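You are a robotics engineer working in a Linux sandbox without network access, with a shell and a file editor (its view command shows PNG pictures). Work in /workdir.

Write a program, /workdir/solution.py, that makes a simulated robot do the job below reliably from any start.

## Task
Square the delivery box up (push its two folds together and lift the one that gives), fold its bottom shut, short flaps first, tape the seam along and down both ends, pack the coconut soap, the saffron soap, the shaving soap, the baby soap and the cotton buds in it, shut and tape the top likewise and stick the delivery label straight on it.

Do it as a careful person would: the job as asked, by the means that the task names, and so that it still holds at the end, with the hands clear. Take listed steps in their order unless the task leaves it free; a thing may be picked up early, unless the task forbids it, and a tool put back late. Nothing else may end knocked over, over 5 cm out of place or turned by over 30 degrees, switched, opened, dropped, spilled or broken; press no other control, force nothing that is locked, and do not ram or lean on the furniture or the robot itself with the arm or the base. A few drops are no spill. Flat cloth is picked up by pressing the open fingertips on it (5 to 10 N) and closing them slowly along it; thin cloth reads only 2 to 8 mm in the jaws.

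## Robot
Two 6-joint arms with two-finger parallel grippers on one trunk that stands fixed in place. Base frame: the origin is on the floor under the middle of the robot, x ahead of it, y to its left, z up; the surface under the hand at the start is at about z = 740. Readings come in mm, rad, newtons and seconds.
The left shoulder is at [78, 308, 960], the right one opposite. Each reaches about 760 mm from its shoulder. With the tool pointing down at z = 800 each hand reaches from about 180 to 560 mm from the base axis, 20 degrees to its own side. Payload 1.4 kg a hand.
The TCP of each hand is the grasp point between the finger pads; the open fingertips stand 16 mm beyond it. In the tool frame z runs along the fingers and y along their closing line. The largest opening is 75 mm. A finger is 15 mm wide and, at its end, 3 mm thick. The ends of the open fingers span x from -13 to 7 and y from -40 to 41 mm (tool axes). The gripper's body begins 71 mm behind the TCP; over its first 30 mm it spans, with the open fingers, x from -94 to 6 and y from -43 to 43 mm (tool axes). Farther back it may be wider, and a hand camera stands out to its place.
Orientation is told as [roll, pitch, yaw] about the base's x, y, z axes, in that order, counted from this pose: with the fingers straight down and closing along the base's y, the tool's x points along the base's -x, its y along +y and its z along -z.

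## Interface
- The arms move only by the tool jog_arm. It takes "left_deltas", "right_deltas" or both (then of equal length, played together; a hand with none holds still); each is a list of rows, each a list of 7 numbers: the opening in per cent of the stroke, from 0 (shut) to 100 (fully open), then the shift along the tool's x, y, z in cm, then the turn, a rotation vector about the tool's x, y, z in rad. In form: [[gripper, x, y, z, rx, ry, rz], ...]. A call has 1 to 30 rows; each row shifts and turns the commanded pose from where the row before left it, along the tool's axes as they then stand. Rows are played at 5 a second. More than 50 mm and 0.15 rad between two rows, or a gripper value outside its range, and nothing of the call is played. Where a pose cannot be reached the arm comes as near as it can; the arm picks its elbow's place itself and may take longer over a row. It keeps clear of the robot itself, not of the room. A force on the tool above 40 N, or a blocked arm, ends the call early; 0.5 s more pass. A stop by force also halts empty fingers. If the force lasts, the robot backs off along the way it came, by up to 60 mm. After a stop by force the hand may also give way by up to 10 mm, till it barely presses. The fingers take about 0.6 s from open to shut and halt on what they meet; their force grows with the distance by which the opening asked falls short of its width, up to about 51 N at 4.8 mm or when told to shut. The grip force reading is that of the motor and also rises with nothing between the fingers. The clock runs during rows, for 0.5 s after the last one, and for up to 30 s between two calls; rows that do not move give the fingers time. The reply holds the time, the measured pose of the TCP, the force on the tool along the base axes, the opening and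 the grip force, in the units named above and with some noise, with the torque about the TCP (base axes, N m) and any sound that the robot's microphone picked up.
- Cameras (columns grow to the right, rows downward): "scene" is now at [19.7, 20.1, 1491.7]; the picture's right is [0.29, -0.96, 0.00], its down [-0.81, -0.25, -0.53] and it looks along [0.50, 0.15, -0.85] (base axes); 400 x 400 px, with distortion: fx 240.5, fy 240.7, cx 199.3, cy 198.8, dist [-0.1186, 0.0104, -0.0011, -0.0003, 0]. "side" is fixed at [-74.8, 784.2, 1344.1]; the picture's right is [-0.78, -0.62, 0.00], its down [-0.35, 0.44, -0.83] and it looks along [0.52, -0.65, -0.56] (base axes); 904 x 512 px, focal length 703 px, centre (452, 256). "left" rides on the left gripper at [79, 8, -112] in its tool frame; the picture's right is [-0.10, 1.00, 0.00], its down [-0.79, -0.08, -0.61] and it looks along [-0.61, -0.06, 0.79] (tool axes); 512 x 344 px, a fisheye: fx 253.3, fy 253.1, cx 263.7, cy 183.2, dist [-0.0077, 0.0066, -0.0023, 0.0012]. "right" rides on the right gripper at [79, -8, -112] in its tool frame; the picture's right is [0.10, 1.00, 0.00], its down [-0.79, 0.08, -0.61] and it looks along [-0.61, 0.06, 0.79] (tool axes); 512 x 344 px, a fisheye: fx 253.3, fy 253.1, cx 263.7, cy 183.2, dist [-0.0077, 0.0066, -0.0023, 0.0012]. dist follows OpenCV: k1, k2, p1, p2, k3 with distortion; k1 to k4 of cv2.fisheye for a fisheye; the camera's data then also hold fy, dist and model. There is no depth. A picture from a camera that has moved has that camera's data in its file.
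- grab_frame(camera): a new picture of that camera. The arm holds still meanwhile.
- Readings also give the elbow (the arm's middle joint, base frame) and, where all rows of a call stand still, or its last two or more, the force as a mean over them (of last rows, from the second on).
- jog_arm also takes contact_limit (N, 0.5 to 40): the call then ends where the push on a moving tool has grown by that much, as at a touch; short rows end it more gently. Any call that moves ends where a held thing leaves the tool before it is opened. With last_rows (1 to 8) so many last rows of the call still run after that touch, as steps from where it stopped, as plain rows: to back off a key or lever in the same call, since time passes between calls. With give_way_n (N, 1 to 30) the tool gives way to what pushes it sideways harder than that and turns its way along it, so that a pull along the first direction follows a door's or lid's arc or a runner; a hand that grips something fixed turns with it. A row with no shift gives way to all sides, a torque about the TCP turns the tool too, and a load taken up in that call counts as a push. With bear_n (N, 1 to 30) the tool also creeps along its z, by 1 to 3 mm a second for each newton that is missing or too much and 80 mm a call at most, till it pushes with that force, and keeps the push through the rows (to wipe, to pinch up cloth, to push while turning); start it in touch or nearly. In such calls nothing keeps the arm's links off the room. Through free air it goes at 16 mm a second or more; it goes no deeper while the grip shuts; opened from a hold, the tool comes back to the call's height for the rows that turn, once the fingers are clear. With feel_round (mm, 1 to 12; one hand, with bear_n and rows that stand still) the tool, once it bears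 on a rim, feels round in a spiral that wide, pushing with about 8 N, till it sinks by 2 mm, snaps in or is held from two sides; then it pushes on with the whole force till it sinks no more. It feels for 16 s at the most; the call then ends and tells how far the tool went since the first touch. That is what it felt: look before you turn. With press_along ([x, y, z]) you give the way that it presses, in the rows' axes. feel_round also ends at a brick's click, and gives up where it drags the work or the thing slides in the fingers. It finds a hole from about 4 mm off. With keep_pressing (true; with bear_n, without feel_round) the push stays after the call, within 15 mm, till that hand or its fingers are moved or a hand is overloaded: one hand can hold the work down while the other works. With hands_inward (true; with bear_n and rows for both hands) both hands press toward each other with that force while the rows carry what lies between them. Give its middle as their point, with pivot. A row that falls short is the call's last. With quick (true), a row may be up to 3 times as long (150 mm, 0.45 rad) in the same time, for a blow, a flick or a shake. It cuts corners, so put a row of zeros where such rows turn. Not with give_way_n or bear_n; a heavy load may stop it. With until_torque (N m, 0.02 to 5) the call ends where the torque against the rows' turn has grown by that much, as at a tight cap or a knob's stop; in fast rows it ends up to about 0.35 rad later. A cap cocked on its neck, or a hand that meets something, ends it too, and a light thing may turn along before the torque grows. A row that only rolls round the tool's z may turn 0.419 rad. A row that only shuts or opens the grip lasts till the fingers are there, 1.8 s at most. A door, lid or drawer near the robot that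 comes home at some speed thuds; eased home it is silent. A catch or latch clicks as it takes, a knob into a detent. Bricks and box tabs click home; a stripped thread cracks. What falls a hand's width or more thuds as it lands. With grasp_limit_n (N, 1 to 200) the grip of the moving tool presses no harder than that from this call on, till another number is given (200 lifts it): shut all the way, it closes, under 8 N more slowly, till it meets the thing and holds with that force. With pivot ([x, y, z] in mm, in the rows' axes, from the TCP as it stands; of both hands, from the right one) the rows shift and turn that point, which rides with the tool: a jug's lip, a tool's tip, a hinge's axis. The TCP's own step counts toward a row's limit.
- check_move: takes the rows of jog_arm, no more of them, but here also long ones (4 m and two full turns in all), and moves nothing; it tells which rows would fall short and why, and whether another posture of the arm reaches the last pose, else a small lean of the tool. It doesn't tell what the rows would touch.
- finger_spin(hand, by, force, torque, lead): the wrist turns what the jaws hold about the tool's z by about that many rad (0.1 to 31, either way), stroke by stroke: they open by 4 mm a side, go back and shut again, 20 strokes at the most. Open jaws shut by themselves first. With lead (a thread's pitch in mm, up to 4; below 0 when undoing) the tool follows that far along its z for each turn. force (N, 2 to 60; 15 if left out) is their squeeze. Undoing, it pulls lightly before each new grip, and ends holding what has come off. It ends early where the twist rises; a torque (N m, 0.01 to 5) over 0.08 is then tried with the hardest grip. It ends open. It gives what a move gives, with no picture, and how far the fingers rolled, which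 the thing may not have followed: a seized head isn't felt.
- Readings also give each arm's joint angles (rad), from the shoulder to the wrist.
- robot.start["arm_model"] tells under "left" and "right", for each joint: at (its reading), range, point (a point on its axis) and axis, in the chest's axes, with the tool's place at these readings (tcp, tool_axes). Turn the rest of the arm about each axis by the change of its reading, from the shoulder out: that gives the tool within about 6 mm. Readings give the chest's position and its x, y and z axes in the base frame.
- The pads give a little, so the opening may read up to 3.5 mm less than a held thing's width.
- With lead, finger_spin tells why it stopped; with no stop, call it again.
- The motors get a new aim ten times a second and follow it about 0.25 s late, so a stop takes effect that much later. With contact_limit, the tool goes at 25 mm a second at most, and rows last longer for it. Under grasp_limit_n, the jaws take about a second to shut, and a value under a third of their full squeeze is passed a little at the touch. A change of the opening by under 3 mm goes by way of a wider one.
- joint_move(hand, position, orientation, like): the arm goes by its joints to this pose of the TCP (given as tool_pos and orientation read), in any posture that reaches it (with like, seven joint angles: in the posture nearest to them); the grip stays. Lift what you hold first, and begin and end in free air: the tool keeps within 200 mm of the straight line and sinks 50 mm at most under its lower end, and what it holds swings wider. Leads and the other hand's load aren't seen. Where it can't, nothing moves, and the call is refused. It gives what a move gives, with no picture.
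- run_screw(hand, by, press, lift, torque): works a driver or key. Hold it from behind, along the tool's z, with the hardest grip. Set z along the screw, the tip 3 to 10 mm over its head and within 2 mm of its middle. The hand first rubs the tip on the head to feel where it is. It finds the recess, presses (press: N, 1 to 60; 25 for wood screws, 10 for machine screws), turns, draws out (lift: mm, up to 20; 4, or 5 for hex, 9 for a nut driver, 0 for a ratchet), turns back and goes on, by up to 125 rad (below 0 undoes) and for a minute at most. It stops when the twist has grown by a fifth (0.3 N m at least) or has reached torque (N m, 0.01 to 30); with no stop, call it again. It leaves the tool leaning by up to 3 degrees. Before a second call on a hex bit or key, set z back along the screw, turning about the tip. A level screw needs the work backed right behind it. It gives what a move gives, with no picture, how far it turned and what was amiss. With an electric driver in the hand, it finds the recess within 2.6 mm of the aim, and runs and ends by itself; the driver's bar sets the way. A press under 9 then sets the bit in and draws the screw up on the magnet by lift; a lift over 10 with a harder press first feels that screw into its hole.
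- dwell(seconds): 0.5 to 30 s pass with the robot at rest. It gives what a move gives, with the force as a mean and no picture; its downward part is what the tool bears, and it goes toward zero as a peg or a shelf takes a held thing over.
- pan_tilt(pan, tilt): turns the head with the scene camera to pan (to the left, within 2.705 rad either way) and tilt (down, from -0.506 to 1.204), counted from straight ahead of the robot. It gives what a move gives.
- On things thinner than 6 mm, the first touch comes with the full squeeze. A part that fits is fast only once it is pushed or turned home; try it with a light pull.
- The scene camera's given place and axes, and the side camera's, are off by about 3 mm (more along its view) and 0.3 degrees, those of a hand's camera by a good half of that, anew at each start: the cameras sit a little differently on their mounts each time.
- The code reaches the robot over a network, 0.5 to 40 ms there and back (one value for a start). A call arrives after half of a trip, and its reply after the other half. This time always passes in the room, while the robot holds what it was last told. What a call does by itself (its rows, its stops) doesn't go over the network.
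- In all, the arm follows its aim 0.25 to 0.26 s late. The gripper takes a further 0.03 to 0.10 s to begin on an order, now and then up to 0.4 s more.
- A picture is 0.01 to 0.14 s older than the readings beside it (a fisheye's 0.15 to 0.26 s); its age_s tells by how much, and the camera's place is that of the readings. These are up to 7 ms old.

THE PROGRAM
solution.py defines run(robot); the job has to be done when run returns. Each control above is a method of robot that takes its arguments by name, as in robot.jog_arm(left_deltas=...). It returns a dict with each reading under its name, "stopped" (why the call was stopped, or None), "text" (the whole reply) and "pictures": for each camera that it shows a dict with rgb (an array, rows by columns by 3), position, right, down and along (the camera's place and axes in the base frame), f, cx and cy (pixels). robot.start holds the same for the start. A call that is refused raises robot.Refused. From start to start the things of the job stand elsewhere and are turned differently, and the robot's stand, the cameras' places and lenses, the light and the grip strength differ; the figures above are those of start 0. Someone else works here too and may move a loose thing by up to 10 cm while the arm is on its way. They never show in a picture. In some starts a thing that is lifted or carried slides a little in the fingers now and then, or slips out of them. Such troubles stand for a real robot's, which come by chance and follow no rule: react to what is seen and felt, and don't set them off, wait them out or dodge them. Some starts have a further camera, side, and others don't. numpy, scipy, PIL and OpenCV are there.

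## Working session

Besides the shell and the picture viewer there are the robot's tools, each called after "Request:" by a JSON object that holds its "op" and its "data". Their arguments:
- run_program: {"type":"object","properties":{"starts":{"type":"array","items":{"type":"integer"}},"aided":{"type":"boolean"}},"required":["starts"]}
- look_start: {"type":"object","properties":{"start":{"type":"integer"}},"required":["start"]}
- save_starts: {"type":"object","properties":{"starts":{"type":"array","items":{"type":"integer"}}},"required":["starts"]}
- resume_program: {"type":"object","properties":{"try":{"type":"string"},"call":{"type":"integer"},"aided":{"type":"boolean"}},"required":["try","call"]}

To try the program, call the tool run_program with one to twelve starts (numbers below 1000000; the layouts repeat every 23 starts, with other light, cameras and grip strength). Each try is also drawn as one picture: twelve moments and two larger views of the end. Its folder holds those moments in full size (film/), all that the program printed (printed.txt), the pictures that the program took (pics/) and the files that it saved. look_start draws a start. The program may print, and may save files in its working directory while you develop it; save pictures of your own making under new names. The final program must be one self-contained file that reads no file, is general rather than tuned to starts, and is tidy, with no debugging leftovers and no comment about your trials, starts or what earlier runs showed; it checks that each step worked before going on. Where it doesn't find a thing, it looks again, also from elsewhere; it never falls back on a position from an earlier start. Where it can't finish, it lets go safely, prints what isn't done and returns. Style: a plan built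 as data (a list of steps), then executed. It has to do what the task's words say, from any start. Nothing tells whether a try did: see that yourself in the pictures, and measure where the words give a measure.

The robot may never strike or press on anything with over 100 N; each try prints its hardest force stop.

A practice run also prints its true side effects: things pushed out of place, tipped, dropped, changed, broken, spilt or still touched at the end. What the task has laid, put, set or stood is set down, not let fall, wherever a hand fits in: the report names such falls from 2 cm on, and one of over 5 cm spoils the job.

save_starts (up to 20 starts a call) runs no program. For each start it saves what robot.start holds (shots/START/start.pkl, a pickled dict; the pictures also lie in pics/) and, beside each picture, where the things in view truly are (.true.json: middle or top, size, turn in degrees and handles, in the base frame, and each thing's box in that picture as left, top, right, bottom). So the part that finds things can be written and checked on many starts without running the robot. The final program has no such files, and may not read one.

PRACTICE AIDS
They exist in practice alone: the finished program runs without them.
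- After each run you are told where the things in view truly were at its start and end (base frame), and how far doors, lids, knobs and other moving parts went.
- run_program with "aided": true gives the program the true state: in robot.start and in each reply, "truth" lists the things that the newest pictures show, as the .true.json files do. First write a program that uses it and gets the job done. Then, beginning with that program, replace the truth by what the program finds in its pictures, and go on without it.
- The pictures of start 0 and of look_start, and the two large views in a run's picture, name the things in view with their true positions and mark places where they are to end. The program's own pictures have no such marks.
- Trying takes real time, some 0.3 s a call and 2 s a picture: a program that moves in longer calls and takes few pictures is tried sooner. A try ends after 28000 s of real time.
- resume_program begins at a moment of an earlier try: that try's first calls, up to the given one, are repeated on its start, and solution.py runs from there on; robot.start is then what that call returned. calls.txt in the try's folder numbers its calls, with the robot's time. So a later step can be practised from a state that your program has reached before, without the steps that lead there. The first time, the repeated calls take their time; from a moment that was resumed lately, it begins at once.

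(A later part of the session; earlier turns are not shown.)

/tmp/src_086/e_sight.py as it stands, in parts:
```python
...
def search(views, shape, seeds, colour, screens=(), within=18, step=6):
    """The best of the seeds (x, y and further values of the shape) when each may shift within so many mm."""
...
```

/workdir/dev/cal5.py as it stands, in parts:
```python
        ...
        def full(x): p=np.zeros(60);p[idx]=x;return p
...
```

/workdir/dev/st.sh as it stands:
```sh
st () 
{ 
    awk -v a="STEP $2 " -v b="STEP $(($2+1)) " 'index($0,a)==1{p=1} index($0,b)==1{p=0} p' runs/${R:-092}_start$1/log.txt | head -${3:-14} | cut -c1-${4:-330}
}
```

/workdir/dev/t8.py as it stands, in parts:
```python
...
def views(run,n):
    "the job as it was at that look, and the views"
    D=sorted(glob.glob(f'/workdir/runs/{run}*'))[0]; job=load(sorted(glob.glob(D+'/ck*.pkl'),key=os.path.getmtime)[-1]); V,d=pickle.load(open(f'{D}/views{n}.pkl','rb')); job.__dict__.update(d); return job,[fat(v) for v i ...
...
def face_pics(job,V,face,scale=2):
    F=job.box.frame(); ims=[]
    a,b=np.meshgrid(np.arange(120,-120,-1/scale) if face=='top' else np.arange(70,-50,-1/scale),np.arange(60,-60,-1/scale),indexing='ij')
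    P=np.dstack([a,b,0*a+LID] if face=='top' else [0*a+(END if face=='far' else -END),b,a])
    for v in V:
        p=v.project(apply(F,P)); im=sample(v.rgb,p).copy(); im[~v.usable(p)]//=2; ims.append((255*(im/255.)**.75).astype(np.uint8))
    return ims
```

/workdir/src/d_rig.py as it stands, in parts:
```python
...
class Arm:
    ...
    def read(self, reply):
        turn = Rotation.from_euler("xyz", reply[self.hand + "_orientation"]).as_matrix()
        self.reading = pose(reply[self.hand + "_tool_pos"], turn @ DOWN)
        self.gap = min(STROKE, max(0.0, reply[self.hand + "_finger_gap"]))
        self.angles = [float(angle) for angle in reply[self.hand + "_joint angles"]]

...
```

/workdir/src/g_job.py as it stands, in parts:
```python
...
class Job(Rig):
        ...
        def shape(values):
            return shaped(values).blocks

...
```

```bash
cd /workdir && R=106; . dev/st.sh; for s in 34 35 32; do echo "== $s"; R=106 st $s 27 40 220; done; cat src/k_label.py
```

```text
== 34
STEP 27 call 1052 t 1742: stick the label on 
   1054 label right 8.0 [70 45 1.0] 
   1057 label seen 0.93 (2.3 0.01) | err [1 -1] 1 
  ! 1066 jog_arm stopped in row 6 (right hand): the held thing left the tool 
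   1067 TROUBLE stopped in row 6 (right hand): the held thing left the tool; the commanded pose is now the measured one stick_label:73 take_label:57 follow:234 play:193 
   1073 box 0.89 [-5 0 0 90] | err [-1 1 0] f=90 r=90 b=90 
   1075 feeder 0.77 <627 -74 -5> 
   1078 feeder 0.54 <687 262 -49> 
   1081 feeder 0.54 <403 541 -0> 
   1085 feeder 0.43 <712 625 13> 
   1088 feeder 0.43 <712 625 13> 
   1091 feeder 0.40 <465 572 0> 
   1094 feeder 0.65 <656 274 17> | err [217 396] -38 
   1094 label right -140 [42 65 -0.08] 
   1094 TROUBLE no free way for the right arm stick_label:73 take_label:44 travel:361 route:324 
   1101 box 0.89 [1 0 0 89] | err [0 2 0] f=90 r=90 b=90 
   1103 label right -140 [42 65 -0.08] 
   1103 TROUBLE no free way for the right arm stick_label:73 take_label:44 travel:361 route:324 
   1109 box 0.88 [-1 -1 0 90] | err [-1 1 0] f=90 r=90 b=90 
   1111 label right -140 [42 65 -0.08] 
   1111 TROUBLE no free way for the right arm stick_label:73 take_label:44 travel:361 route:324 
FAILED step 27 call 1111: Trouble('no free way for the right arm') attempt:235 stick_label:73 take_label:44 travel:361 route:324 
== 35
STEP 27 call 1105 t 1796: stick the label on 
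   1107 label right 8.0 [70 45 1.0] 
  ! 1108 jog_arm ["right hand out of reach, approached as far as the arm can: row 12 (row 12: the arm would meet the robot's body; short by 9.0 mm and 0.035 rad)"] 
   1109 TROUBLE a hand could not go all the way stick_label:73 take_label:44 travel:370 follow:234 play:193 
   1116 box 0.77 [-6 4 1 90] | err [0 -1 0] f=90 r=90 b=90 l=90 c=89 
   1118 label right 8.0 [70 45 1.0] 
  ! 1119 jog_arm ["right hand out of reach, approached as far as the arm can: row 12 (row 12: the arm would meet the robot's body; short by 7.0 mm and 0.017 rad)"] 
   1120 TROUBLE a hand could not go all the way stick_label:73 take_label:44 travel:370 follow:234 play:193 
   1127 box 0.75 [-1 1 -1 89] | err [-2 1 0] f=90 r=90 b=90 c=89 
   1129 label right 8.0 [70 45 1.0] 
  ! 1130 jog_arm ["right hand out of reach, approached as far as the arm can: row 12 (row 12: the arm would meet the robot's body; short by 7.0 mm and 0.017 rad)"] 
   1131 TROUBLE a hand could not go all the way stick_label:73 take_label:44 travel:370 follow:234 play:193 
   1138 box 0.75 [0 0 0 89] | err [-2 1 0] f=90 r=90 b=90 c=89 
   1140 label right 8.0 [70 45 1.0] 
  ! 1141 jog_arm ["right hand out of reach, approached as far as the arm can: row 12 (row 12: the arm would meet the robot's body; short by 6.0 mm and 0.017 rad)"] 
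   1142 TROUBLE a hand could not go all the way stick_label:73 take_label:44 travel:370 follow:234 play:193 
FAILED step 27 call 1142: Stopped('a hand could not go all the way') attempt:235 stick_label:73 take_label:44 travel:370 follow:234 play:193 
== 32
STEP 27 call 1165 t 1952: stick the label on 
   1167 label right 7.5 [77 45 0.31] 
   1170 label seen 0.80 (2.5 0.00) | err [0 0] 0 
  ! 1173 jog_arm stopped in row 1 (right hand): the force on the tool passed its limit at 40 N (the readings are from after the stop) 
   1174 TROUBLE stopped in row 1 (right hand): the force on the tool passed its limit at 40 N (the readings are from after the stop); the commanded pose is now the measured one stick_label:73 take_label:52 arrive:252 fee
   1181 box 0.79 [0 0 -2 89] | err [2 -1 0] f=90 r=90 b=90 l=90 
   1183 label right 7.5 [77 45 0.23] 
   1186 label seen 0.82 (0.27 0.00) | err [0 -1] 0 
  ! 1189 jog_arm stopped in row 1 (right hand): the force on the tool passed its limit at 40 N (the readings are from after the stop) 
   1190 TROUBLE stopped in row 1 (right hand): the force on the tool passed its limit at 40 N (the readings are from after the stop); the commanded pose is now the measured one stick_label:73 take_label:52 arrive:252 fee
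   1197 box 0.79 [0 0 0 89] | err [2 -1 0] f=90 r=90 b=90 l=90 
   1199 label right 7.5 [77 45 0.22] 
   1202 label seen 0.83 (0.32 0.01) | err [0 -2] 0 
  ! 1211 jog_arm stopped in row 4 (right hand): the held thing left the tool 
   1212 TROUBLE stopped in row 4 (right hand): the held thing left the tool; the commanded pose is now the measured one stick_label:73 take_label:57 follow:234 play:193 
  ! 1214 jog_arm ["right hand out of reach, approached as far as the arm can: row 2 (row 2: the arm would meet the robot's body; short by 3.0 mm and 0.0 rad)"] 
   1214 TROUBLE a hand could not go all the way recover:222 let_go:217 follow:234 play:193 
FAILED step 27 call 1214: Stopped('a hand could not go all the way') attempt:234 recover:222 let_go:217 follow:234 play:193 
from j_tape import *

# ----------------------------------------------------------------------------------------------
# The label
# ----------------------------------------------------------------------------------------------


def label_approach(job, hand):
    """The ease of taking the label's corner which overhangs the feeder, and the hand's pose for it in the label's frame."""
    def approach(values):
        R = aimed(-s * values[0] * DEG, values[1] * DEG, -s * math.copysign(SQUARE, values[2]))
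        return pose((-39, 28 * s, 0), R) @ pose((0, 0, -4))

    def score(values, floor):
        T = job.places["feeder"] @ LABEL_ON_FEEDER @ approach(values)
        ease = job.ease(hand, [T, T @ pose((0, 0, -40)), shifted(T, 100 * Z)], blocks, 20)
        return min(8, ease, 2 * job.ease(hand, [T], feeder, 0)) - abs(values[0] - 70) / 15 - abs(values[1] - 45) / 10

    s, feeder = SIDE[hand], placed(job.places["feeder"], FEEDER)
    blocks = job.blocks(["feeder", "box", *GOODS]) + Box(job.stations["taping"], SQUARE, dict.fromkeys(FLAPS, SQUARE)).blocks
    ease, values = best_choice(score, (40, 28, -1), (110, 65, 1), [(70, 45, 1), (70, 38, 1)], 200, 7.5)
    job.note("label", hand, ease, values)
    return ease + s * job.places["feeder"][1, 3] / 200, approach(values)


def take_label(job):
    if job.held:
        return
    job.travel(**PARKED)
    kind, screens = job.kinds["feeder"], job.blocks(["feeder"])
    views = job.look("scene")
    seen, score = kind.refine(views, job.places["feeder"], screens)
    if score < SURE:
        job.locate("feeder", views)
    hand = max(SIDE, key=lambda hand: SIDE[hand] * (label_place(job) - job.box.pose)[1, 3])
    approach = label_approach(job, hand)[1]
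    arm, upper = job.arms[hand], np.sign(approach[2, 1])

    def jaws(gap):
        return job.places["feeder"] @ LABEL_ON_FEEDER @ approach @ pose((0, upper * gap / 2, 0))

    aside = -25 * unit(jaws(0)[:3, 2] * (1, 1, 0))
    job.open_to(**{hand: STROKE})
    job.travel(**{hand: job.above(hand, jaws(0), 80)})
    seen, score = kind.refine(job.look(hand), job.places["feeder"], screens, (12, 6, 3))
    job.note("label seen", score, apart(seen, job.places["feeder"]))
    if score < SURE:
        raise Trouble("the label does not show on the feeder")
    job.put("feeder", seen)
    job.open_to(**{hand: 36})
    job.follow(**{hand: [shifted(jaws(36), aside + 25 * Z), shifted(jaws(36), aside)]})
    job.arrive(6, **{hand: jaws(36)})
    for gap in (20, 10, 0):
        job.open_to(**{hand: gap})
        job.follow(4, **{hand: jaws(gap)})
    job.follow(4, **{hand: shifted(jaws(0), 30 * Z)})
    job.follow(7, **{hand: shifted(jaws(0), 100 * Z)})
    job.note("label gap", arm.gap)
    normal = upper * approach[:3, 1]
    into_jaws = turn_about(approach[:3, 3] + 4 * approach[:3, 2], unit(np.cross(normal, Z)), math.acos(normal[2]))
    hold(job, hand, "label", into_jaws @ approach, 0, np.zeros(3))
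    job.things["feeder"] = placed(seen, FEEDER)


def label_place(job):
    """The middle of the front top flap, with the label's length along the seam."""
    F = job.box.frame()
    return F @ pose((0, -36 * np.sign(job.box.pose[:3, 1] @ F[:3, 1]), LID))


def stick_label(job):
    """Lays the label's free edge on the box, presses it on with the other hand and lets go of the rest."""
    take_label(job)
    hand = next(iter(job.held))
    helper, s = job.other(hand).hand, SIDE[hand]

    def laid(tilt, height=0.0):
        return shifted(label_place(job) @ turn_about(-29 * s * Y, X, s * tilt * DEG) @ job.held[hand][1], height * Z)

    def pressing(values, x, y, height=0.0, force=0.0):
        D = label_place(job)
        spot = apply(D, (x, s * y, height + 7 * math.sin(values[1] * DEG)))
        return tip_at(spot, D[:3, :3] @ aimed(s * values[0] * DEG, values[1] * DEG), -force * Z)

    job.make_way(hand, [laid(20, 35)])
    job.travel(**{hand: laid(20, 35)})
    target = label_place(job)[:3, 3] + 40 * Z
    job.travel(**{helper: job.view_of(helper, target, sorted(-s * vec(70, 150)), (40, 70), (220, 290))})
    views = job.look("scene", helper)
    job.see_box(views, rigid=True)
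    grasp = see_hold(job, hand, views)
    if contrast(views, placed(job.arms[hand].tool() @ inv(grasp), LABEL), "white")[0] < 0.4:
        del job.held[hand]
        raise Trouble("the label is not between the fingers")
    job.arms[hand].carry()
    blocks = job.blocks(["box"])
    away = -unit(laid(0)[:3, 2] * (1, 1, 0))
    tilt = max(range(10, 31, 2),
               key=lambda tilt: min(6, job.ease(hand, [laid(tilt), shifted(laid(tilt), 40 * away)], blocks, 12)) - tilt / 10)
    beside = job.arms[hand].body(job.arms[hand].posture_for(laid(tilt))[0], 12)
    ease, values = best_choice(lambda values, floor: job.ease(helper, [pressing(values, 8, -18), pressing(values, 8, -18, 30)],
                                                              blocks, 45, beside, floor), (75, 10), (105, 50), tries=60, enough=25)
    job.note("label tilt", tilt, ease, values)
    job.open_to(**{helper: 45})
    job.arrive(**{hand: laid(tilt, 8)})
    job.travel(**{helper: pressing(values, 8, -18, 35)})
    job.arrive(3, 0.8, **{hand: laid(tilt, 3)})
    job.feel(3, **{hand: laid(tilt, -1)})
    job.follow(5, **{helper: [pressing(values, 8, -18), pressing(values, 8, -18, 0, 12)]})
    job.wait(1)
    free = shifted(laid(tilt), 5 * Z)
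    job.open_to(**{hand: 12})
    job.follow(**{hand: free})
    del job.held[hand]
    job.follow(4, **{hand: shifted(free, 40 * away)})
    job.travel(**{hand: PARKED[hand]})
    for x, y, last in ((-16, 18, (8, -18)), (16, 18, (-16, 18)), (-16, -10, (16, 18))):
        job.follow(6, **{helper: [pressing(values, *last), pressing(values, *last, 18), pressing(values, x, y, 18),
                                  pressing(values, x, y), pressing(values, x, y, 0, 10)]})
    job.follow(**{helper: [pressing(values, x, y), pressing(values, x, y, 40)]})


def check_label(job):
    views = job.watch_box()
    job.see_box(views, rigid=True)
    D = label_place(job)
    kind = Kind("white", placed(pose((0, 0, D[2, 3] - TABLE)), LABEL), range(0, 180, 10))
    T, score = kind.find(views, where=block_distance(job.box.blocks, FLOOR + 5 * Z) < 10)
    skew = wrap(heading(T[:3, 0]) - heading(D[:3, 0]), math.pi) / DEG
    job.note("label", score, skew, (T - D)[:2, 3])
    if score < SURE or abs(skew) > 8:
        raise Trouble("the label does not show straight on the box")
```

```bash
cd /workdir && . dev/st.sh; for s in 31 34 35 37 40 43 38 32 41 30 33 42; do echo -n "$s: "; for k in 7 10 21 24; do echo -n "[$k:"; R=106 st $s $k 200 900 | grep -o "missed [0-9]\|TROUBLE" | head -7| sed 's/missed //;s/TROUBLE/T/' | tr -d '\n'; echo -n "] "; done; echo -n " other: "; grep -c TROUBLE runs/106_start$s/log.txt;  done; for s in 31 34 35 37 40 43 38 32 41 30 33 42; do grep "TROUBLE\|  !" runs/106_start$s/log.txt | grep -v "too little tape came off on the box's end\|stick_label" | cut -c1-170 | sed "s/^/$s/" | head -8; done
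```

```text
31: [7:10] [10:112] [21:0] [24:212]  other: 1
34: [7:111] [10:111] [21:0] [24:111]  other: 5
35: [7:0] [10:222T211] [21:110] [24:211]  other: 5
37: [7:0] [10:222T222] [21:] [24:]  other: 4
40: [7:0] [10:322T222] [21:] [24:]  other: 5
43: [7:0] [10:222T12T] [21:] [24:]  other: 4
38: [7:12T0] [10:132] [21:0] [24:111]  other: 2
32: [7:0] [10:232T113] [21:0] [24:1T122]  other: 7
41: [7:1T11T0] [10:222T221] [21:0] [24:111]  other: 4
30: [7:0] [10:222T211] [21:0] [24:223T222]  other: 3
33: [7:0] [10:311] [21:0] [24:121]  other: 0
42: [7:0] [10:312] [21:10] [24:212]  other: 0
31   336 TROUBLE the right hand cannot reach its goal tape_flaps_shut:322 travel:360 
34   337 TROUBLE the box does not look as it should tape_flaps_shut:319 ready_to_tape:271 see_box:174 
34  ! 1066 jog_arm stopped in row 6 (right hand): the held thing left the tool 
35  ! 1108 jog_arm ["right hand out of reach, approached as far as the arm can: row 12 (row 12: the arm would meet the robot's body; short by 9.0 mm and 0.035 rad)"] 
35  ! 1119 jog_arm ["right hand out of reach, approached as far as the arm can: row 12 (row 12: the arm would meet the robot's body; short by 7.0 mm and 0.017 rad)"] 
35  ! 1130 jog_arm ["right hand out of reach, approached as far as the arm can: row 12 (row 12: the arm would meet the robot's body; short by 7.0 mm and 0.017 rad)"] 
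35  ! 1141 jog_arm ["right hand out of reach, approached as far as the arm can: row 12 (row 12: the arm would meet the robot's body; short by 6.0 mm and 0.017 rad)"] 
37  ! 368 jog_arm ['the left forearm leant on something, up to 6 N'] 
37  ! 369 joint_move ['the left forearm leant on something, up to 5 N'] | S | missed 2 
37  ! 584 jog_arm ["right hand out of reach, approached as far as the arm can: row 8 (row 8: the arm would meet the robot's body; short by 7.0 mm and 0.052 rad)", 'the righ
37  ! 585 joint_move ['the right forearm leant on something, up to 9 N'] 
37   586 TROUBLE a hand could not go all the way tape_end:302 down_the_near_end:360 arrive:246 follow:234 play:193 
37  ! 590 joint_move ['the right forearm leant on something, up to 8 N'] 
37   590 TROUBLE the left camera has no place to look from recover:227 see_flaps:277 see_box:143 watch_box:138 stand_back:134 view_of:128 
40  ! 106 jog_arm stopped in row 7 (left hand): the held thing left the tool 
40   107 TROUBLE stopped in row 7 (left hand): the held thing left the tool; the commanded pose is now the measured one make_room:120 move_packet:174 lift_packet:145 follow
40   715 TROUBLE the left camera has no place to look from tape_end:299 ready_to_tape:269 leave_the_seam:257 stand_back:134 view_of:128 
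43  ! 339 jog_arm ['the left forearm leant on something, up to 6 N'] 
43  ! 340 joint_move ['the left forearm leant on something, up to 5 N'] | S | missed 2 
43  ! 436 jog_arm ['the left forearm leant on something, up to 5 N'] | missed 1 
43   465 TROUBLE the box does not look as it should tape_end:299 ready_to_tape:271 see_box:174 | S 
43   473 TROUBLE the box does not look as it should recover:227 see_flaps:277 see_box:174 
43   479 TROUBLE the box does not look as it should recover:227 see_flaps:277 see_box:174 
38   331 TROUBLE the right hand cannot reach its goal tape_end:302 up_the_far_end:312 travel:360 | S 
38   367 TROUBLE the right hand cannot reach its goal tape_flaps_shut:322 travel:360 
32  ! 667 jog_arm ["left hand out of reach, approached as far as the arm can: row 5 (row 5: the arm would meet the robot's body; short by 5.0 mm and 0.0 rad)"] 
32   668 TROUBLE a hand could not go all the way pack:322 reach_for:78 arrive:246 follow:234 play:193 
32  ! 1045 jog_arm stopped in row 29 (right hand): the arm was blocked 
32   1047 TROUBLE stopped in row 29 (right hand): the arm was blocked; the commanded pose is now the measured one tape_end:302 down_the_near_end:363 follow:234 play:193 
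32  ! 1173 jog_arm stopped in row 1 (right hand): the force on the tool passed its limit at 40 N (the readings are from after the stop) 
32  ! 1189 jog_arm stopped in row 1 (right hand): the force on the tool passed its limit at 40 N (the readings are from after the stop) 
32  ! 1211 jog_arm stopped in row 4 (right hand): the held thing left the tool 
32  ! 1214 jog_arm ["right hand out of reach, approached as far as the arm can: row 2 (row 2: the arm would meet the robot's body; short by 3.0 mm and 0.0 rad)"] 
41   331 TROUBLE the box does not look as it should tape_end:299 ready_to_tape:271 see_box:174 
41   402 TROUBLE the right hand cannot reach its goal tape_end:302 up_the_far_end:312 travel:360 | S 
41   447 TROUBLE the right hand cannot reach its goal tape_flaps_shut:322 travel:360 | S 
41  ! 539 jog_arm ['the left forearm leant on something, up to 5 N'] | S | missed 2 
41  ! 563 jog_arm ['the left forearm leant on something, up to 4 N'] | S | missed 2 
```

```bash
cd /workdir && . dev/st.sh; for s in 37 40 43; do echo "== $s"; R=106 st $s 9 40 420; done
```

```text
== 37
STEP 9 call 329 t 614: tape the bottom seam all along 
   333 box 0.87 [1 1 1 88] | err [3 -3 1] f=90 r=90 b=90 l=90 c=89 
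   333 hold gun 0.72 [-0.68 0.02 -2.8] [-0.54 -1.6 0.45] [0.26 0.65 0.38] 
   333 tape [1.00 1.00 2.0 2.0 4.0 0.05 -2.8 -2.7 -2.6 -2.5 -2.5 -2.6] | 7:1 | 8:1 | 5:1 | -8:2 | -13:2 | -18:3 | -26:3 | -29:3 | -36:4 | -43:4 | -51:5 | -55:5 | -62:5 | -67:6 | -72:6 | -79:6 | -85:7 
   360 box 0.77 [0 0 0 88] | err [3 -2 1] f=90 b=90 l=90 c=89 
   360 hold gun 0.76 [0.43 -0.01 0.12] [-0.62 0.68 0.47] [0.42 1.1 0.74] 
   360 tape [2.0 2.0 2.0 2.0 2.0 1.00 1.00 1.00 1.00 1.00 1.0 3.0] 
   cpu 6.4 
== 40
STEP 9 call 383 t 686: tape the bottom seam all along 
   387 box 0.88 [1 -1 1 88] | err [2 0 1] f=90 r=90 b=90 l=90 c=89 
   387 hold gun 0.58 [-1.9 0.01 -0.39] [-0.45 -2.3 0.41] [-0.34 1.0 -0.55] 
   387 tape [1.00 1.00 1.00 1.0 3.0 0.05 -3.1 -3.1 -3.1 -3.0 -3.1 -2.8] | 9:1 | 8:1 | 7:1 | -4:1 | -10:2 | -18:2 | -25:3 | -30:3 | -37:3 | -43:4 | -46:4 | -54:4 | -62:5 | -65:5 | -71:5 | -78:6 | -84:6 | -88:6 | -97:7 
   418 box 0.76 [0 0 0 88] | err [1 1 1] f=90 r=90 b=90 l=90 c=89 
   418 hold gun 0.56 [7.0 0.06 -0.97] [0.38 0.89 1.4] [-0.08 0.48 -0.20] 
   418 tape [2.0 2.0 2.0 2.0 2.0 2.0 2.0 1.8 -0.31 0.39 0.00 1.00] 
   cpu 6.2 
== 43
STEP 9 call 299 t 566: tape the bottom seam all along 
   303 box 0.87 [-5 -4 -4 90] | err [2 0 1] f=90 r=90 b=90 l=90 c=88 
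   303 hold gun 0.59 [-0.46 0.21 -0.72] [-0.18 -0.46 0.19] [0.28 0.76 0.44] 
   303 tape [2.0 2.0 2.0 3.0 4.0 -2.0 -2.9 -3.1 -2.9 -2.9 -3.1 -3.1] | 10:1 | 9:1 | 7:1 | -3:2 | -10:2 | -17:3 | -24:3 | -31:3 | -35:4 | -44:4 | -47:4 | -53:5 | -59:5 | -64:5 | -72:6 | -77:6 | -84:7 | -89:7 
   331 box 0.79 [0 0 0 90] | err [2 0 1] f=90 b=90 l=90 c=88 
   331 hold gun 0.72 [-0.01 0.11 -0.96] [-0.30 -0.15 0.29] [0.55 0.67 0.65] 
   331 tape [2.0 2.0 2.0 2.0 2.0 2.0 2.0 2.0 2.0 2.0 2.0 4.0] 
   cpu 6.1 
```

```bash
cd /workdir && . dev/st.sh; for s in 16 13 5 2 3 4 9 18 7 10; do for k in 10 24; do echo -n "$s/$k: "; R=092 st $s $k 200 900 | grep "helper" | head -1 | cut -c1-260; done; done; ls; ls runs/092_start5 | grep -v "views\|ck"; ls runs/106_start40/pics | wc -l
```

```text
16/10:    433 helper 31 [43 43 -30] | wall 3 
16/24:    961 helper 33 [43 43 -30] | wall 3 
13/10:    377 helper 34 [43 43 -30] | wall 3 
13/24:    962 helper 29 [33 37 2.6] | wall 3 
5/10:    360 helper 35 [15 43 25] | wall 3 
5/24:    877 helper 35 [15 43 25] | wall 3 
2/10:    352 helper 29 [15 43 25] | wall 1 | wall 3 
2/24:    826 helper 26 [15 43 25] | wall 2 | wall 2 | wall 3 
3/10:    351 helper 38 [33 37 2.6] | wall 3 
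3/24:    874 helper 33 [15 43 25] | wall 3 
4/10:    300 helper 35 [15 43 25] | wall 3 
4/24:    985 helper 35 [15 43 25] | wall 0 | wall 0 | wall 3 
9/10:    420 helper 11 [16 55 -30] 
9/24: 18/10:    438 helper 8.6 [15 55 -30] | wall 0 | wall 0 | wall 0 
18/24: 7/10:    356 helper 34 [33 37 2.6] | wall 3 
7/24:    867 helper 26 [34 7.5 -28] | wall 1 
10/10:    306 helper 38 [33 37 2.6] | wall 3 
10/24:    858 helper 10 [15 55 -29] | wall 1 
dev
pics
runs
shots
solution.py
src
start0
view
calls.txt
film
film.png
log.txt
pics
printed.txt
solution.py
244
```

```bash
cd /workdir && grep -rl "def tape_wall" /tmp /workdir --include=*.py 2>/dev/null | head; ls src/__pycache__ -la | head -20; ls /tmp/bash_jobs.*/ | wc -l; grep -l "def tape_wall" /tmp/bash_jobs.*/*/* 2>/dev/null | xargs ls -lt 2>/dev/null | head -5; git --version; cat dev/fm.py; cat dev/pk.py
```

```text
/tmp/e1.py
/tmp/src_086/j_tape.py
total 312
drwxr-xr-x 2 agent agent  4096 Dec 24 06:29 .
drwxr-xr-x 3 agent agent  4096 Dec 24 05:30 ..
-rw-r--r-- 1 agent agent 18118 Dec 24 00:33 a_geom.cpython-313.pyc
-rw-r--r-- 1 agent agent 11303 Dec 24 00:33 b_model.cpython-313.pyc
-rw-r--r-- 1 agent agent  6414 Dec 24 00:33 c_body.cpython-313.pyc
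-rw-r--r-- 1 agent agent 44235 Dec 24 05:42 d_rig.cpython-313.pyc
-rw-r--r-- 1 agent agent 23884 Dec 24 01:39 e_sight.cpython-313.pyc
-rw-r--r-- 1 agent agent 16271 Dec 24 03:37 f_things.cpython-313.pyc
-rw-r--r-- 1 agent agent 27601 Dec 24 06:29 g_job.cpython-313.pyc
-rw-r--r-- 1 agent agent 40389 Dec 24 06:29 h_box.cpython-313.pyc
-rw-r--r-- 1 agent agent 34970 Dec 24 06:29 i_goods.cpython-313.pyc
-rw-r--r-- 1 agent agent 36688 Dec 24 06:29 j_tape.cpython-313.pyc
-rw-r--r-- 1 agent agent 14008 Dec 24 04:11 k_label.cpython-313.pyc
-rw-r--r-- 1 agent agent 22797 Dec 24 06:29 l_plan.cpython-313.pyc
2
total 44
drwxr-xr-x 160 agent agent 4096 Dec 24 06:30 runs
-rw-r--r--   1 agent agent  139 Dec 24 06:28 solution.py
drwxr-xr-x   3 agent agent 4096 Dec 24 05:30 src
"""fm.py RUN i j k : film frames side by side -> view/a.jpg"""
import sys,glob,cv2,numpy as np
F=sorted(glob.glob(sorted(glob.glob(f'/workdir/runs/{sys.argv[1]}*'))[0]+'/film/*.png')); ims=[cv2.imread(F[int(i)]) for i in sys.argv[2:]]
print(ims[0].shape); s=min(1,1400/sum(i.shape[1] for i in ims))
cv2.imwrite('/workdir/view/a.jpg',cv2.resize(np.hstack(ims),None,fx=s,fy=s,interpolation=cv2.INTER_AREA))
import sys; from t8 import *
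def allviews(run,st,upto):
    ns=sorted(int(f.split('views')[1][:-4]) for f in glob.glob(f'/workdir/runs/{run}_start{st}/views*.pkl'))
    return [fat(v) for n in ns if n<=upto for v in pickle.load(open(f'/workdir/runs/{run}_start{st}/views{n}.pkl','rb'))[0]]
def topdown(job,v,s=2.0):
    xs,ys=np.arange(850,150,-s),np.arange(700,-450,-s)
    P=np.dstack([*np.meshgrid(xs,ys,indexing='ij'),np.full((len(xs),len(ys)),TABLE)])
    im=sample(v.rgb,v.project(P)).copy(); im=(255*(im/255.)**.7).astype(np.uint8)
    def cont(m,c):
        cs,_=cv2.findContours(m.astype(np.uint8),cv2.RETR_LIST,cv2.CHAIN_APPROX_NONE); cv2.drawContours(im,cs,-1,c,1)
    cont(job.spare(P)>0,(255,0,0)); cont(job.clutter(P+12*Z)>14,(255,255,0)); cont(job.ground.litter(P)>8,(0,255,255)); cont(job.ground.inside(P)>15,(0,255,0))
    for n in GOODS: cont(block_distance(job.things[n],P+10*Z)<0,(255,0,255))
    return im
if __name__=='__main__':
    ims=[]
    for st in sys.argv[2:]:
        job=load(f'/workdir/runs/{sys.argv[1]}_start{st}/ck1.pkl'); job.note=lambda *a:0; V=allviews(sys.argv[1],st,job.n+4)
        job.ground.map_litter(V,job.blocks(["table", "trunk", "room"])); plan_stations(job); ims.append(topdown(job,V[0]))
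    cv2.imwrite('/workdir/view/a.jpg',np.vstack([np.hstack(ims[i:i+2]) for i in range(0,len(ims),2)])[...,::-1])bash: git: command not found
```

```bash
cd /workdir && cp -r src /tmp/src_106; awk '/def tape_wall/,/^def tape_flaps_shut/' /tmp/e1.py | head -80; echo ------; awk '/^def tape_near_end/,0' /tmp/src_086/j_tape.py; awk '/^def rolling/,/^def leaning/' /tmp/src_086/j_tape.py; ls -la /tmp/e1.py; ls -t /tmp/*.py | head -20
```

```text
def tape_wall(job, F, grasp, face, start, end, steady):
    """Rolls the tape on a wall in one stroke, and again if not all of its rips are heard."""
    most = 0
    for press in ROLLER_PRESS + vec(0, 0.8, 1.5):
        job.arrive(right=rolling(F, grasp, face, start, 0, 9), left=steady(0))
        job.rips = 0
        job.feel(right=rolling(F, grasp, face, start, 2), left=steady(0, 2))
        stroke = ((start, press), (end, press), (end, press), (end, 1), (end, 0, 16))
        job.follow(3, right=[rolling(F, grasp, face, *stage) for stage in stroke], left=[steady(0, stage[1]) for stage in stroke])
        most = max(most, job.rips)
        job.note("|", "wall", job.rips)
        if most >= WALL_RIPS:
            break
    job.follow(6, left=steady(25))
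    if most < WALL_RIPS - 1:
        raise Trouble("too little tape came off on the box's end")


def leave_the_seam(job):
    """Draws the left hand back to where it sees the seam and is out of the gun's way."""
    F = job.box.frame()
    job.stand_back("left", clear_of=[rolling(F, GUN_GRASP, TOP_FACE, x, 0, out).pose for x in (END, 0, -END) for out in (0, 60)])


''')
sub(f,'WALL_HIGH, WALL_LOW = 38.0, 6.0','WALL_HIGH, WALL_LOW, WALL_RIPS = 38.0, 0.0, 3')
sub(f,'''        views = job.look("scene", *SIDE) if under_way else job.watch_box("left") + job.look("right")
''','''        if not under_way:
            leave_the_seam(job)
        views = job.look("scene", *SIDE)
''')
sub(f,'''def bare_spots(job, views):
    """The spots along the seam that do not show the tape, which is warmer in colour than the card beside it."""''','''def tape_votes(job, views):
    """For each spot of the seam, how clearly it shows tape, which is warmer in colour than the card beside it."""''')
sub(f,'    return SEAM_SPOTS[votes <= 0]','    return votes')
sub(f,'''    """Rolls the tape on along the seam till none of it is bare."""
    for _ in range(4):
        F, grasp, views = ready_to_tape(job)
        bare = bare_spots(job, views)''','''    """Rolls the tape on wherever the seam does not show any, and again wherever it still shows bare."""
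    for least in (0.01, -0.01, -0.01, -0.01):
        F, grasp, views = ready_to_tape(job)
        bare = SEAM_SPOTS[tape_votes(job, views) < least]''')
sub(f,'roll_along(job, F, grasp, TOP_FACE, start, bare[-1])','roll_along(job, F, grasp, start, bare[-1])')
sub(f,'roll_along(job, F, grasp, TOP_FACE, SEAM_SPOTS[0], SEAM_SPOTS[4])','roll_along(job, F, grasp, SEAM_SPOTS[0], SEAM_SPOTS[4])')
sub(f,'''for wall in WALLS}))
    job.stand_back("left")''','''for wall in WALLS}))
    leave_the_seam(job)''')
sub(f,'''steady)
    job.stand_back("left")''','''steady)
    leave_the_seam(job)''')
sub(f,'tape_wall(job, F, grasp, FAR, WALL_LOW, WALL_HIGH, steady)','tape_wall(job, F, grasp, FAR, WALL_LOW, WALL_HIGH + 2, steady)')
sub(f,'''    F, right, blocks = job.box.frame(), job.arms["right"], job.blocks(["box"])
''','''    F, blocks, beside = job.box.frame(), job.blocks(["box"]), job.arms["right"].swept([aim.pose for aim in gun_aims])
''')
sub(f,'''    centres, radii = right.body(np.array([right.posture_for(aim.pose)[0] for aim in gun_aims]))
    beside = centres, np.tile(radii, len(gun_aims))
''','')
f='src/d_rig.py'
sub(f,'''    def posture_for(self, T):''','''    def swept(self, poses):
        centres, radii = self.body(np.array([self.posture_for(T)[0] for T in poses]))
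        return centres.reshape(-1, 3), np.tile(radii, len(poses))

    def posture_for(self, T):''')
f='src/g_job.py'
sub(f,'''        arm = self.arms[hand]
        (centres, radii), (others, sizes) = arm.body(np.array([arm.posture_for(T)[0] for T in poses])), self.beside(hand)
        if (cdist(centres.reshape(-1, 3), others[0]) - np.tile(radii, len(poses))[:, None] - sizes).min() < 40:''','''        (centres, radii), (others, sizes) = self.arms[hand].swept(poses), self.beside(hand)
        if (cdist(centres, others[0]) - radii[:, None] - sizes).min() < 40:''')
sub(f,'''    def view_of(self, hand, target, azimuths, elevations, distances):
        """A comfortable pose from which the hand's camera has a free view of the target."""
        blocks, beside = self.blocks(), self.beside(hand)
''','''    def view_of(self, hand, target, azimuths, elevations, distances, clear_of=()):
        """A comfortable pose for viewing the target, out of the way of the other hand's present and given poses."""
        blocks, beside = self.blocks(), self.other(hand).swept([self.other(hand).tool(), *clear_of])
''')
sub(f,'''    def stand_back(self, *hands):''','''    def stand_back(self, *hands, clear_of=()):''')
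sub(f,'(32, 56), (370, 450))','(32, 56), (370, 450), clear_of)')
sub(f,'''    def watch_box(self, *hands):
        self.stand_back(*hands or SIDE)
        return self.look("scene", *hands or SIDE)''','''    def watch_box(self):
------
def tape_near_end(job):
    """Lays the tape down the near wall, with the left fingers' flank on the far edge, and tears it off."""
    F, grasp, _ = ready_to_tape(job)
    gun_aims = [job.arms["right"].aim, rolling(F, grasp, NEAR, WALL_HIGH), rolling(F, grasp, NEAR, WALL_LOW)]
    steady = plan_helper(job, gun_aims, hooking, (15, -10, -30), (45, 55, 30), 0, ROLLER_PRESS)
    job.travel(right=rolling(F, grasp, NEAR, LID + 40, 0, 14), left=steady(25))
    job.feel(12, right=rolling(F, grasp, NEAR, LID + 20, 0, 12))
    tape_wall(job, F, grasp, NEAR, WALL_HIGH, WALL_LOW, steady)
    job.stand_back("left")
    job.follow(right=rolling(F, grasp, NEAR, 105, 0, 30))
def rolling(F, grasp, face, place, press=0.0, out=0.0):
    """The aim that has the gun's roller on a face of the box, at a height on a wall or an x on the top."""
    spot = vec(place, 0, LID) if face is TOP_FACE else face * END + Z * place
    pitch = (np.interp(place, (20, 75), (86, 74)) if face is FAR else np.interp(spot[0], (-END, 15, END), (47, 86, 72))) * DEG
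    gun = F @ pose(spot + GUN_SAG + face * (ROLLER_RADIUS + out), rot(Y, pitch) @ np.column_stack([X, Z, -Y])) @ pose(-ROLLER)
    return Aim(gun @ grasp, -press * F[:3, :3] @ face, apply(inv(grasp), ROLLER))


def leaning(place, grasp, lean, loose):
-rw-r--r-- 1 agent agent 5929 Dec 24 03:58 /tmp/e1.py
/tmp/e.py
/tmp/a.py
/tmp/e6.py
/tmp/e5.py
/tmp/e4.py
/tmp/e3.py
/tmp/e2.py
/tmp/e1.py
/tmp/t.py
/tmp/q.py
/tmp/sol.py
/tmp/s.py
/tmp/o.py
/tmp/p.py
/tmp/g.py
```

```bash
cd /workdir && sed -n 419,450p runs/106_start40/calls.txt | cut -c1-150; cat dev/t8.py
```

```text
419 716.3 s dwell
420 716.3 s grab_frame
421 716.3 s grab_frame
422 716.4 s grab_frame
423 720.8 s joint_move
424 721.7 s joint_move
425 722.5 s joint_move
426 727.3 s jog_arm
427 728.1 s joint_move
428 729.0 s joint_move
429 729.8 s joint_move
430 732.7 s jog_arm
431 733.4 s joint_move
432 734.1 s jog_arm
433 734.9 s joint_move
434 735.6 s jog_arm
435 736.4 s joint_move
436 737.2 s joint_move
437 738.0 s joint_move
438 738.8 s joint_move
439 739.6 s joint_move
440 740.4 s joint_move
441 746.7 s jog_arm
442 751.9 s jog_arm
443 752.8 s joint_move
444 753.5 s joint_move
445 754.9 s dwell
446 754.9 s grab_frame
447 754.9 s grab_frame
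448 755.0 s grab_frame
449 758.9 s joint_move
450 759.7 s joint_move
"""offline: stations and make_room plans on the surveyed layouts"""
import sys; sys.path.insert(0,'/workdir/dev')
import drv; from drv import *
drv.log=say
class Fake: start=pickle.load(open('/workdir/shots/4/start.pkl','rb'))
def fake(k):
    P,G,A=pickle.load(open(f'/tmp/sc{k}.pkl','rb')); job=XJob(Fake); job.truth={}; job.ground=G; job.things['room']=G.beyond
    for n,T in P.items(): job.put(n,T) if n!='box' else job.put_box(Box(T@LYING,FLAT))
    return job
if __name__=='__main__':
  for k in eval(sys.argv[1]):
    job=fake(k); t=time.time(); job.note=lambda *w:print(*map(fmt,w[1:]),end=' | '); print(k,fmt(job.box.frame()),end=' '); plan_stations(job); label_approach(job)
    print([n[:3] for n in GOODS if job.spare(lattice(job.things[n])).min()<0],round(time.time()-t))
def load(f):
    job=XJob(Fake); job.__dict__.update(pickle.load(open(glob.glob(f)[0],'rb'))); job.truth={}; return job
def views(run,n):
    "the job as it was at that look, and the views"
    D=sorted(glob.glob(f'/workdir/runs/{run}*'))[0]; job=load(sorted(glob.glob(D+'/ck*.pkl'),key=os.path.getmtime)[-1]); V,d=pickle.load(open(f'{D}/views{n}.pkl','rb')); job.__dict__.update(d); return job,[fat(v) for v in V]
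def draw(V,blocks,screens=(),size=420,out='/workdir/view/a.jpg',zoom=None):
    ims=[]
    for v in V:
        o=Outline(v,blocks,screens,4.); p=v.project(corners(blocks)); c=(p.min(0)+p.max(0))/2; s=zoom or size/(1.5*np.ptp(p,axis=0).max()+10)
        M=np.array([[s,0,size/2-s*c[0]],[0,s,size/2-s*c[1]]]); im=cv2.warpAffine(v.rgb,M,(size,size),flags=cv2.INTER_CUBIC); im=(255*(im/255.)**.75).astype(np.uint8)
        for q,k in zip(o.pixels,o.outer): cv2.circle(im,tuple((M@np.r_[q,1]).round().astype(int).tolist()),1,(0,255,0) if k else (255,255,0),-1)
        ims.append(im)
    cv2.imwrite(out,np.hstack(ims)[...,::-1])
def face_pics(job,V,face,scale=2):
    F=job.box.frame(); ims=[]
    a,b=np.meshgrid(np.arange(120,-120,-1/scale) if face=='top' else np.arange(70,-50,-1/scale),np.arange(60,-60,-1/scale),indexing='ij')
    P=np.dstack([a,b,0*a+LID] if face=='top' else [0*a+(END if face=='far' else -END),b,a])
    for v in V:
        p=v.project(apply(F,P)); im=sample(v.rgb,p).copy(); im[~v.usable(p)]//=2; ims.append((255*(im/255.)**.75).astype(np.uint8))
    return ims
```

```bash
cd /workdir && cat > dev/np.py <<'E'
"""np.py RUN face step starts: the face as seen by the scene camera at the first looks of that step"""
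import sys,re; from t8 import *
run,face=sys.argv[1:3]; rows=[]
for step in eval(sys.argv[3]):
  ims=[]
  for st in sys.argv[4:]:
    D=f'{run}_start{st}'; m=re.search(rf'STEP {step} call (\d+)',open(f'/workdir/runs/{D}/log.txt').read())
    ns=sorted(int(f.split('views')[1][:-4]) for f in glob.glob(f'/workdir/runs/{D}/views*.pkl')); im=np.zeros((160,160,3),np.uint8)
    for n in [n for n in ns if m and n>int(m[1])]:
        job,V=views(D,n); V=[v for v in V if v.rgb.shape[0]==400]
        if V: im=cv2.resize(face_pics(job,V[:1],face)[0],(160,160),interpolation=cv2.INTER_AREA); im=np.clip((im-im.mean())*2.0+128,0,255).astype(np.uint8); break
    cv2.putText(im,st,(2,14),0,.5,(0,255,0)); ims.append(im)
  rows.append(np.hstack(ims))
cv2.imwrite('/workdir/view/a.jpg',np.vstack(rows)[...,::-1])
E
dev/py dev/np.py 106 near "[11,27]" 31 34 35 38 32 41 30 33 42
```

```text
(no output)
```

View /workdir/view/a.jpg

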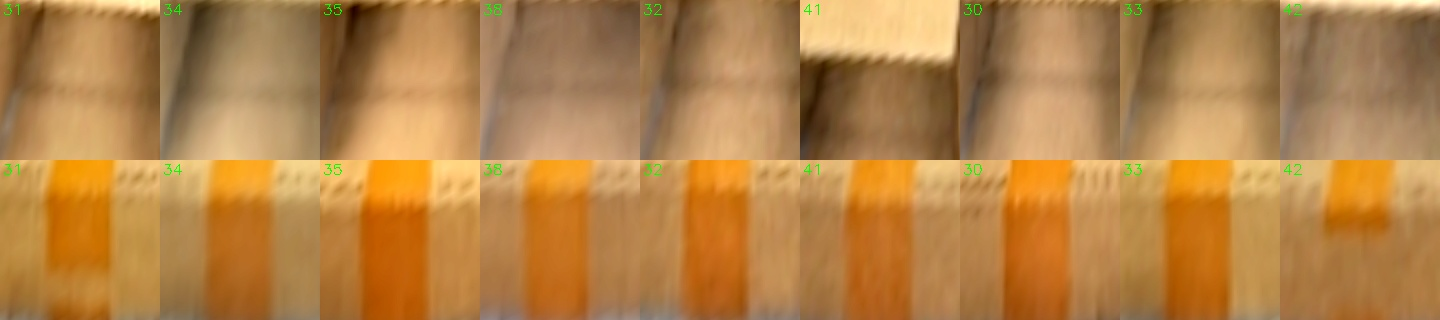

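```bash
cd /workdir && cat > dev/np2.py <<'E'
"""np2.py RUN step starts: the near wall at each look of that step"""
import sys,re; from t8 import *
rows=[]
for spec in sys.argv[1:]:
    run,st,step=spec.split(':'); step=int(step); ims=[]
    D=f'{run}_start{st}'; L=open(f'/workdir/runs/{D}/log.txt').read(); a=int(re.search(rf'STEP {step} call (\d+)',L)[1]); m=re.search(rf'STEP {step+(2 if step==10 else 4)} call (\d+)',L); b=int(m[1])+8 if m else 9999
    ns=sorted(int(f.split('views')[1][:-4]) for f in glob.glob(f'/workdir/runs/{D}/views*.pkl'))
    for n in [n for n in ns if a<n<b]:
        job,V=views(D,n); V=[v for v in V if v.rgb.shape[0]==400]
        if V and len(ims)<6:
            im=cv2.resize(face_pics(job,V[:1],'near')[0],(100,100),interpolation=cv2.INTER_AREA); im=np.clip((im-im.mean())*2.0+128,0,255).astype(np.uint8)
            cv2.putText(im,f'{st}:{n}',(2,96),0,.35,(0,255,0)); ims.append(im)
    rows.append(np.hstack(ims+[np.zeros((100,100,3),np.uint8)]*(6-len(ims))+[np.full((100,8,3),255,np.uint8)]))
rows+=[0*rows[0]]*(len(rows)%2)
cv2.imwrite('/workdir/view/a.jpg',np.vstack([np.hstack(rows[i:i+2]) for i in range(0,len(rows),2)])[...,::-1])
E
dev/py dev/np2.py 092:{16,13,5,3}:{10,24} 106:{31,34,33,42}:{10,24} 106:{37,40}:10
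```

```text
(no output)
```

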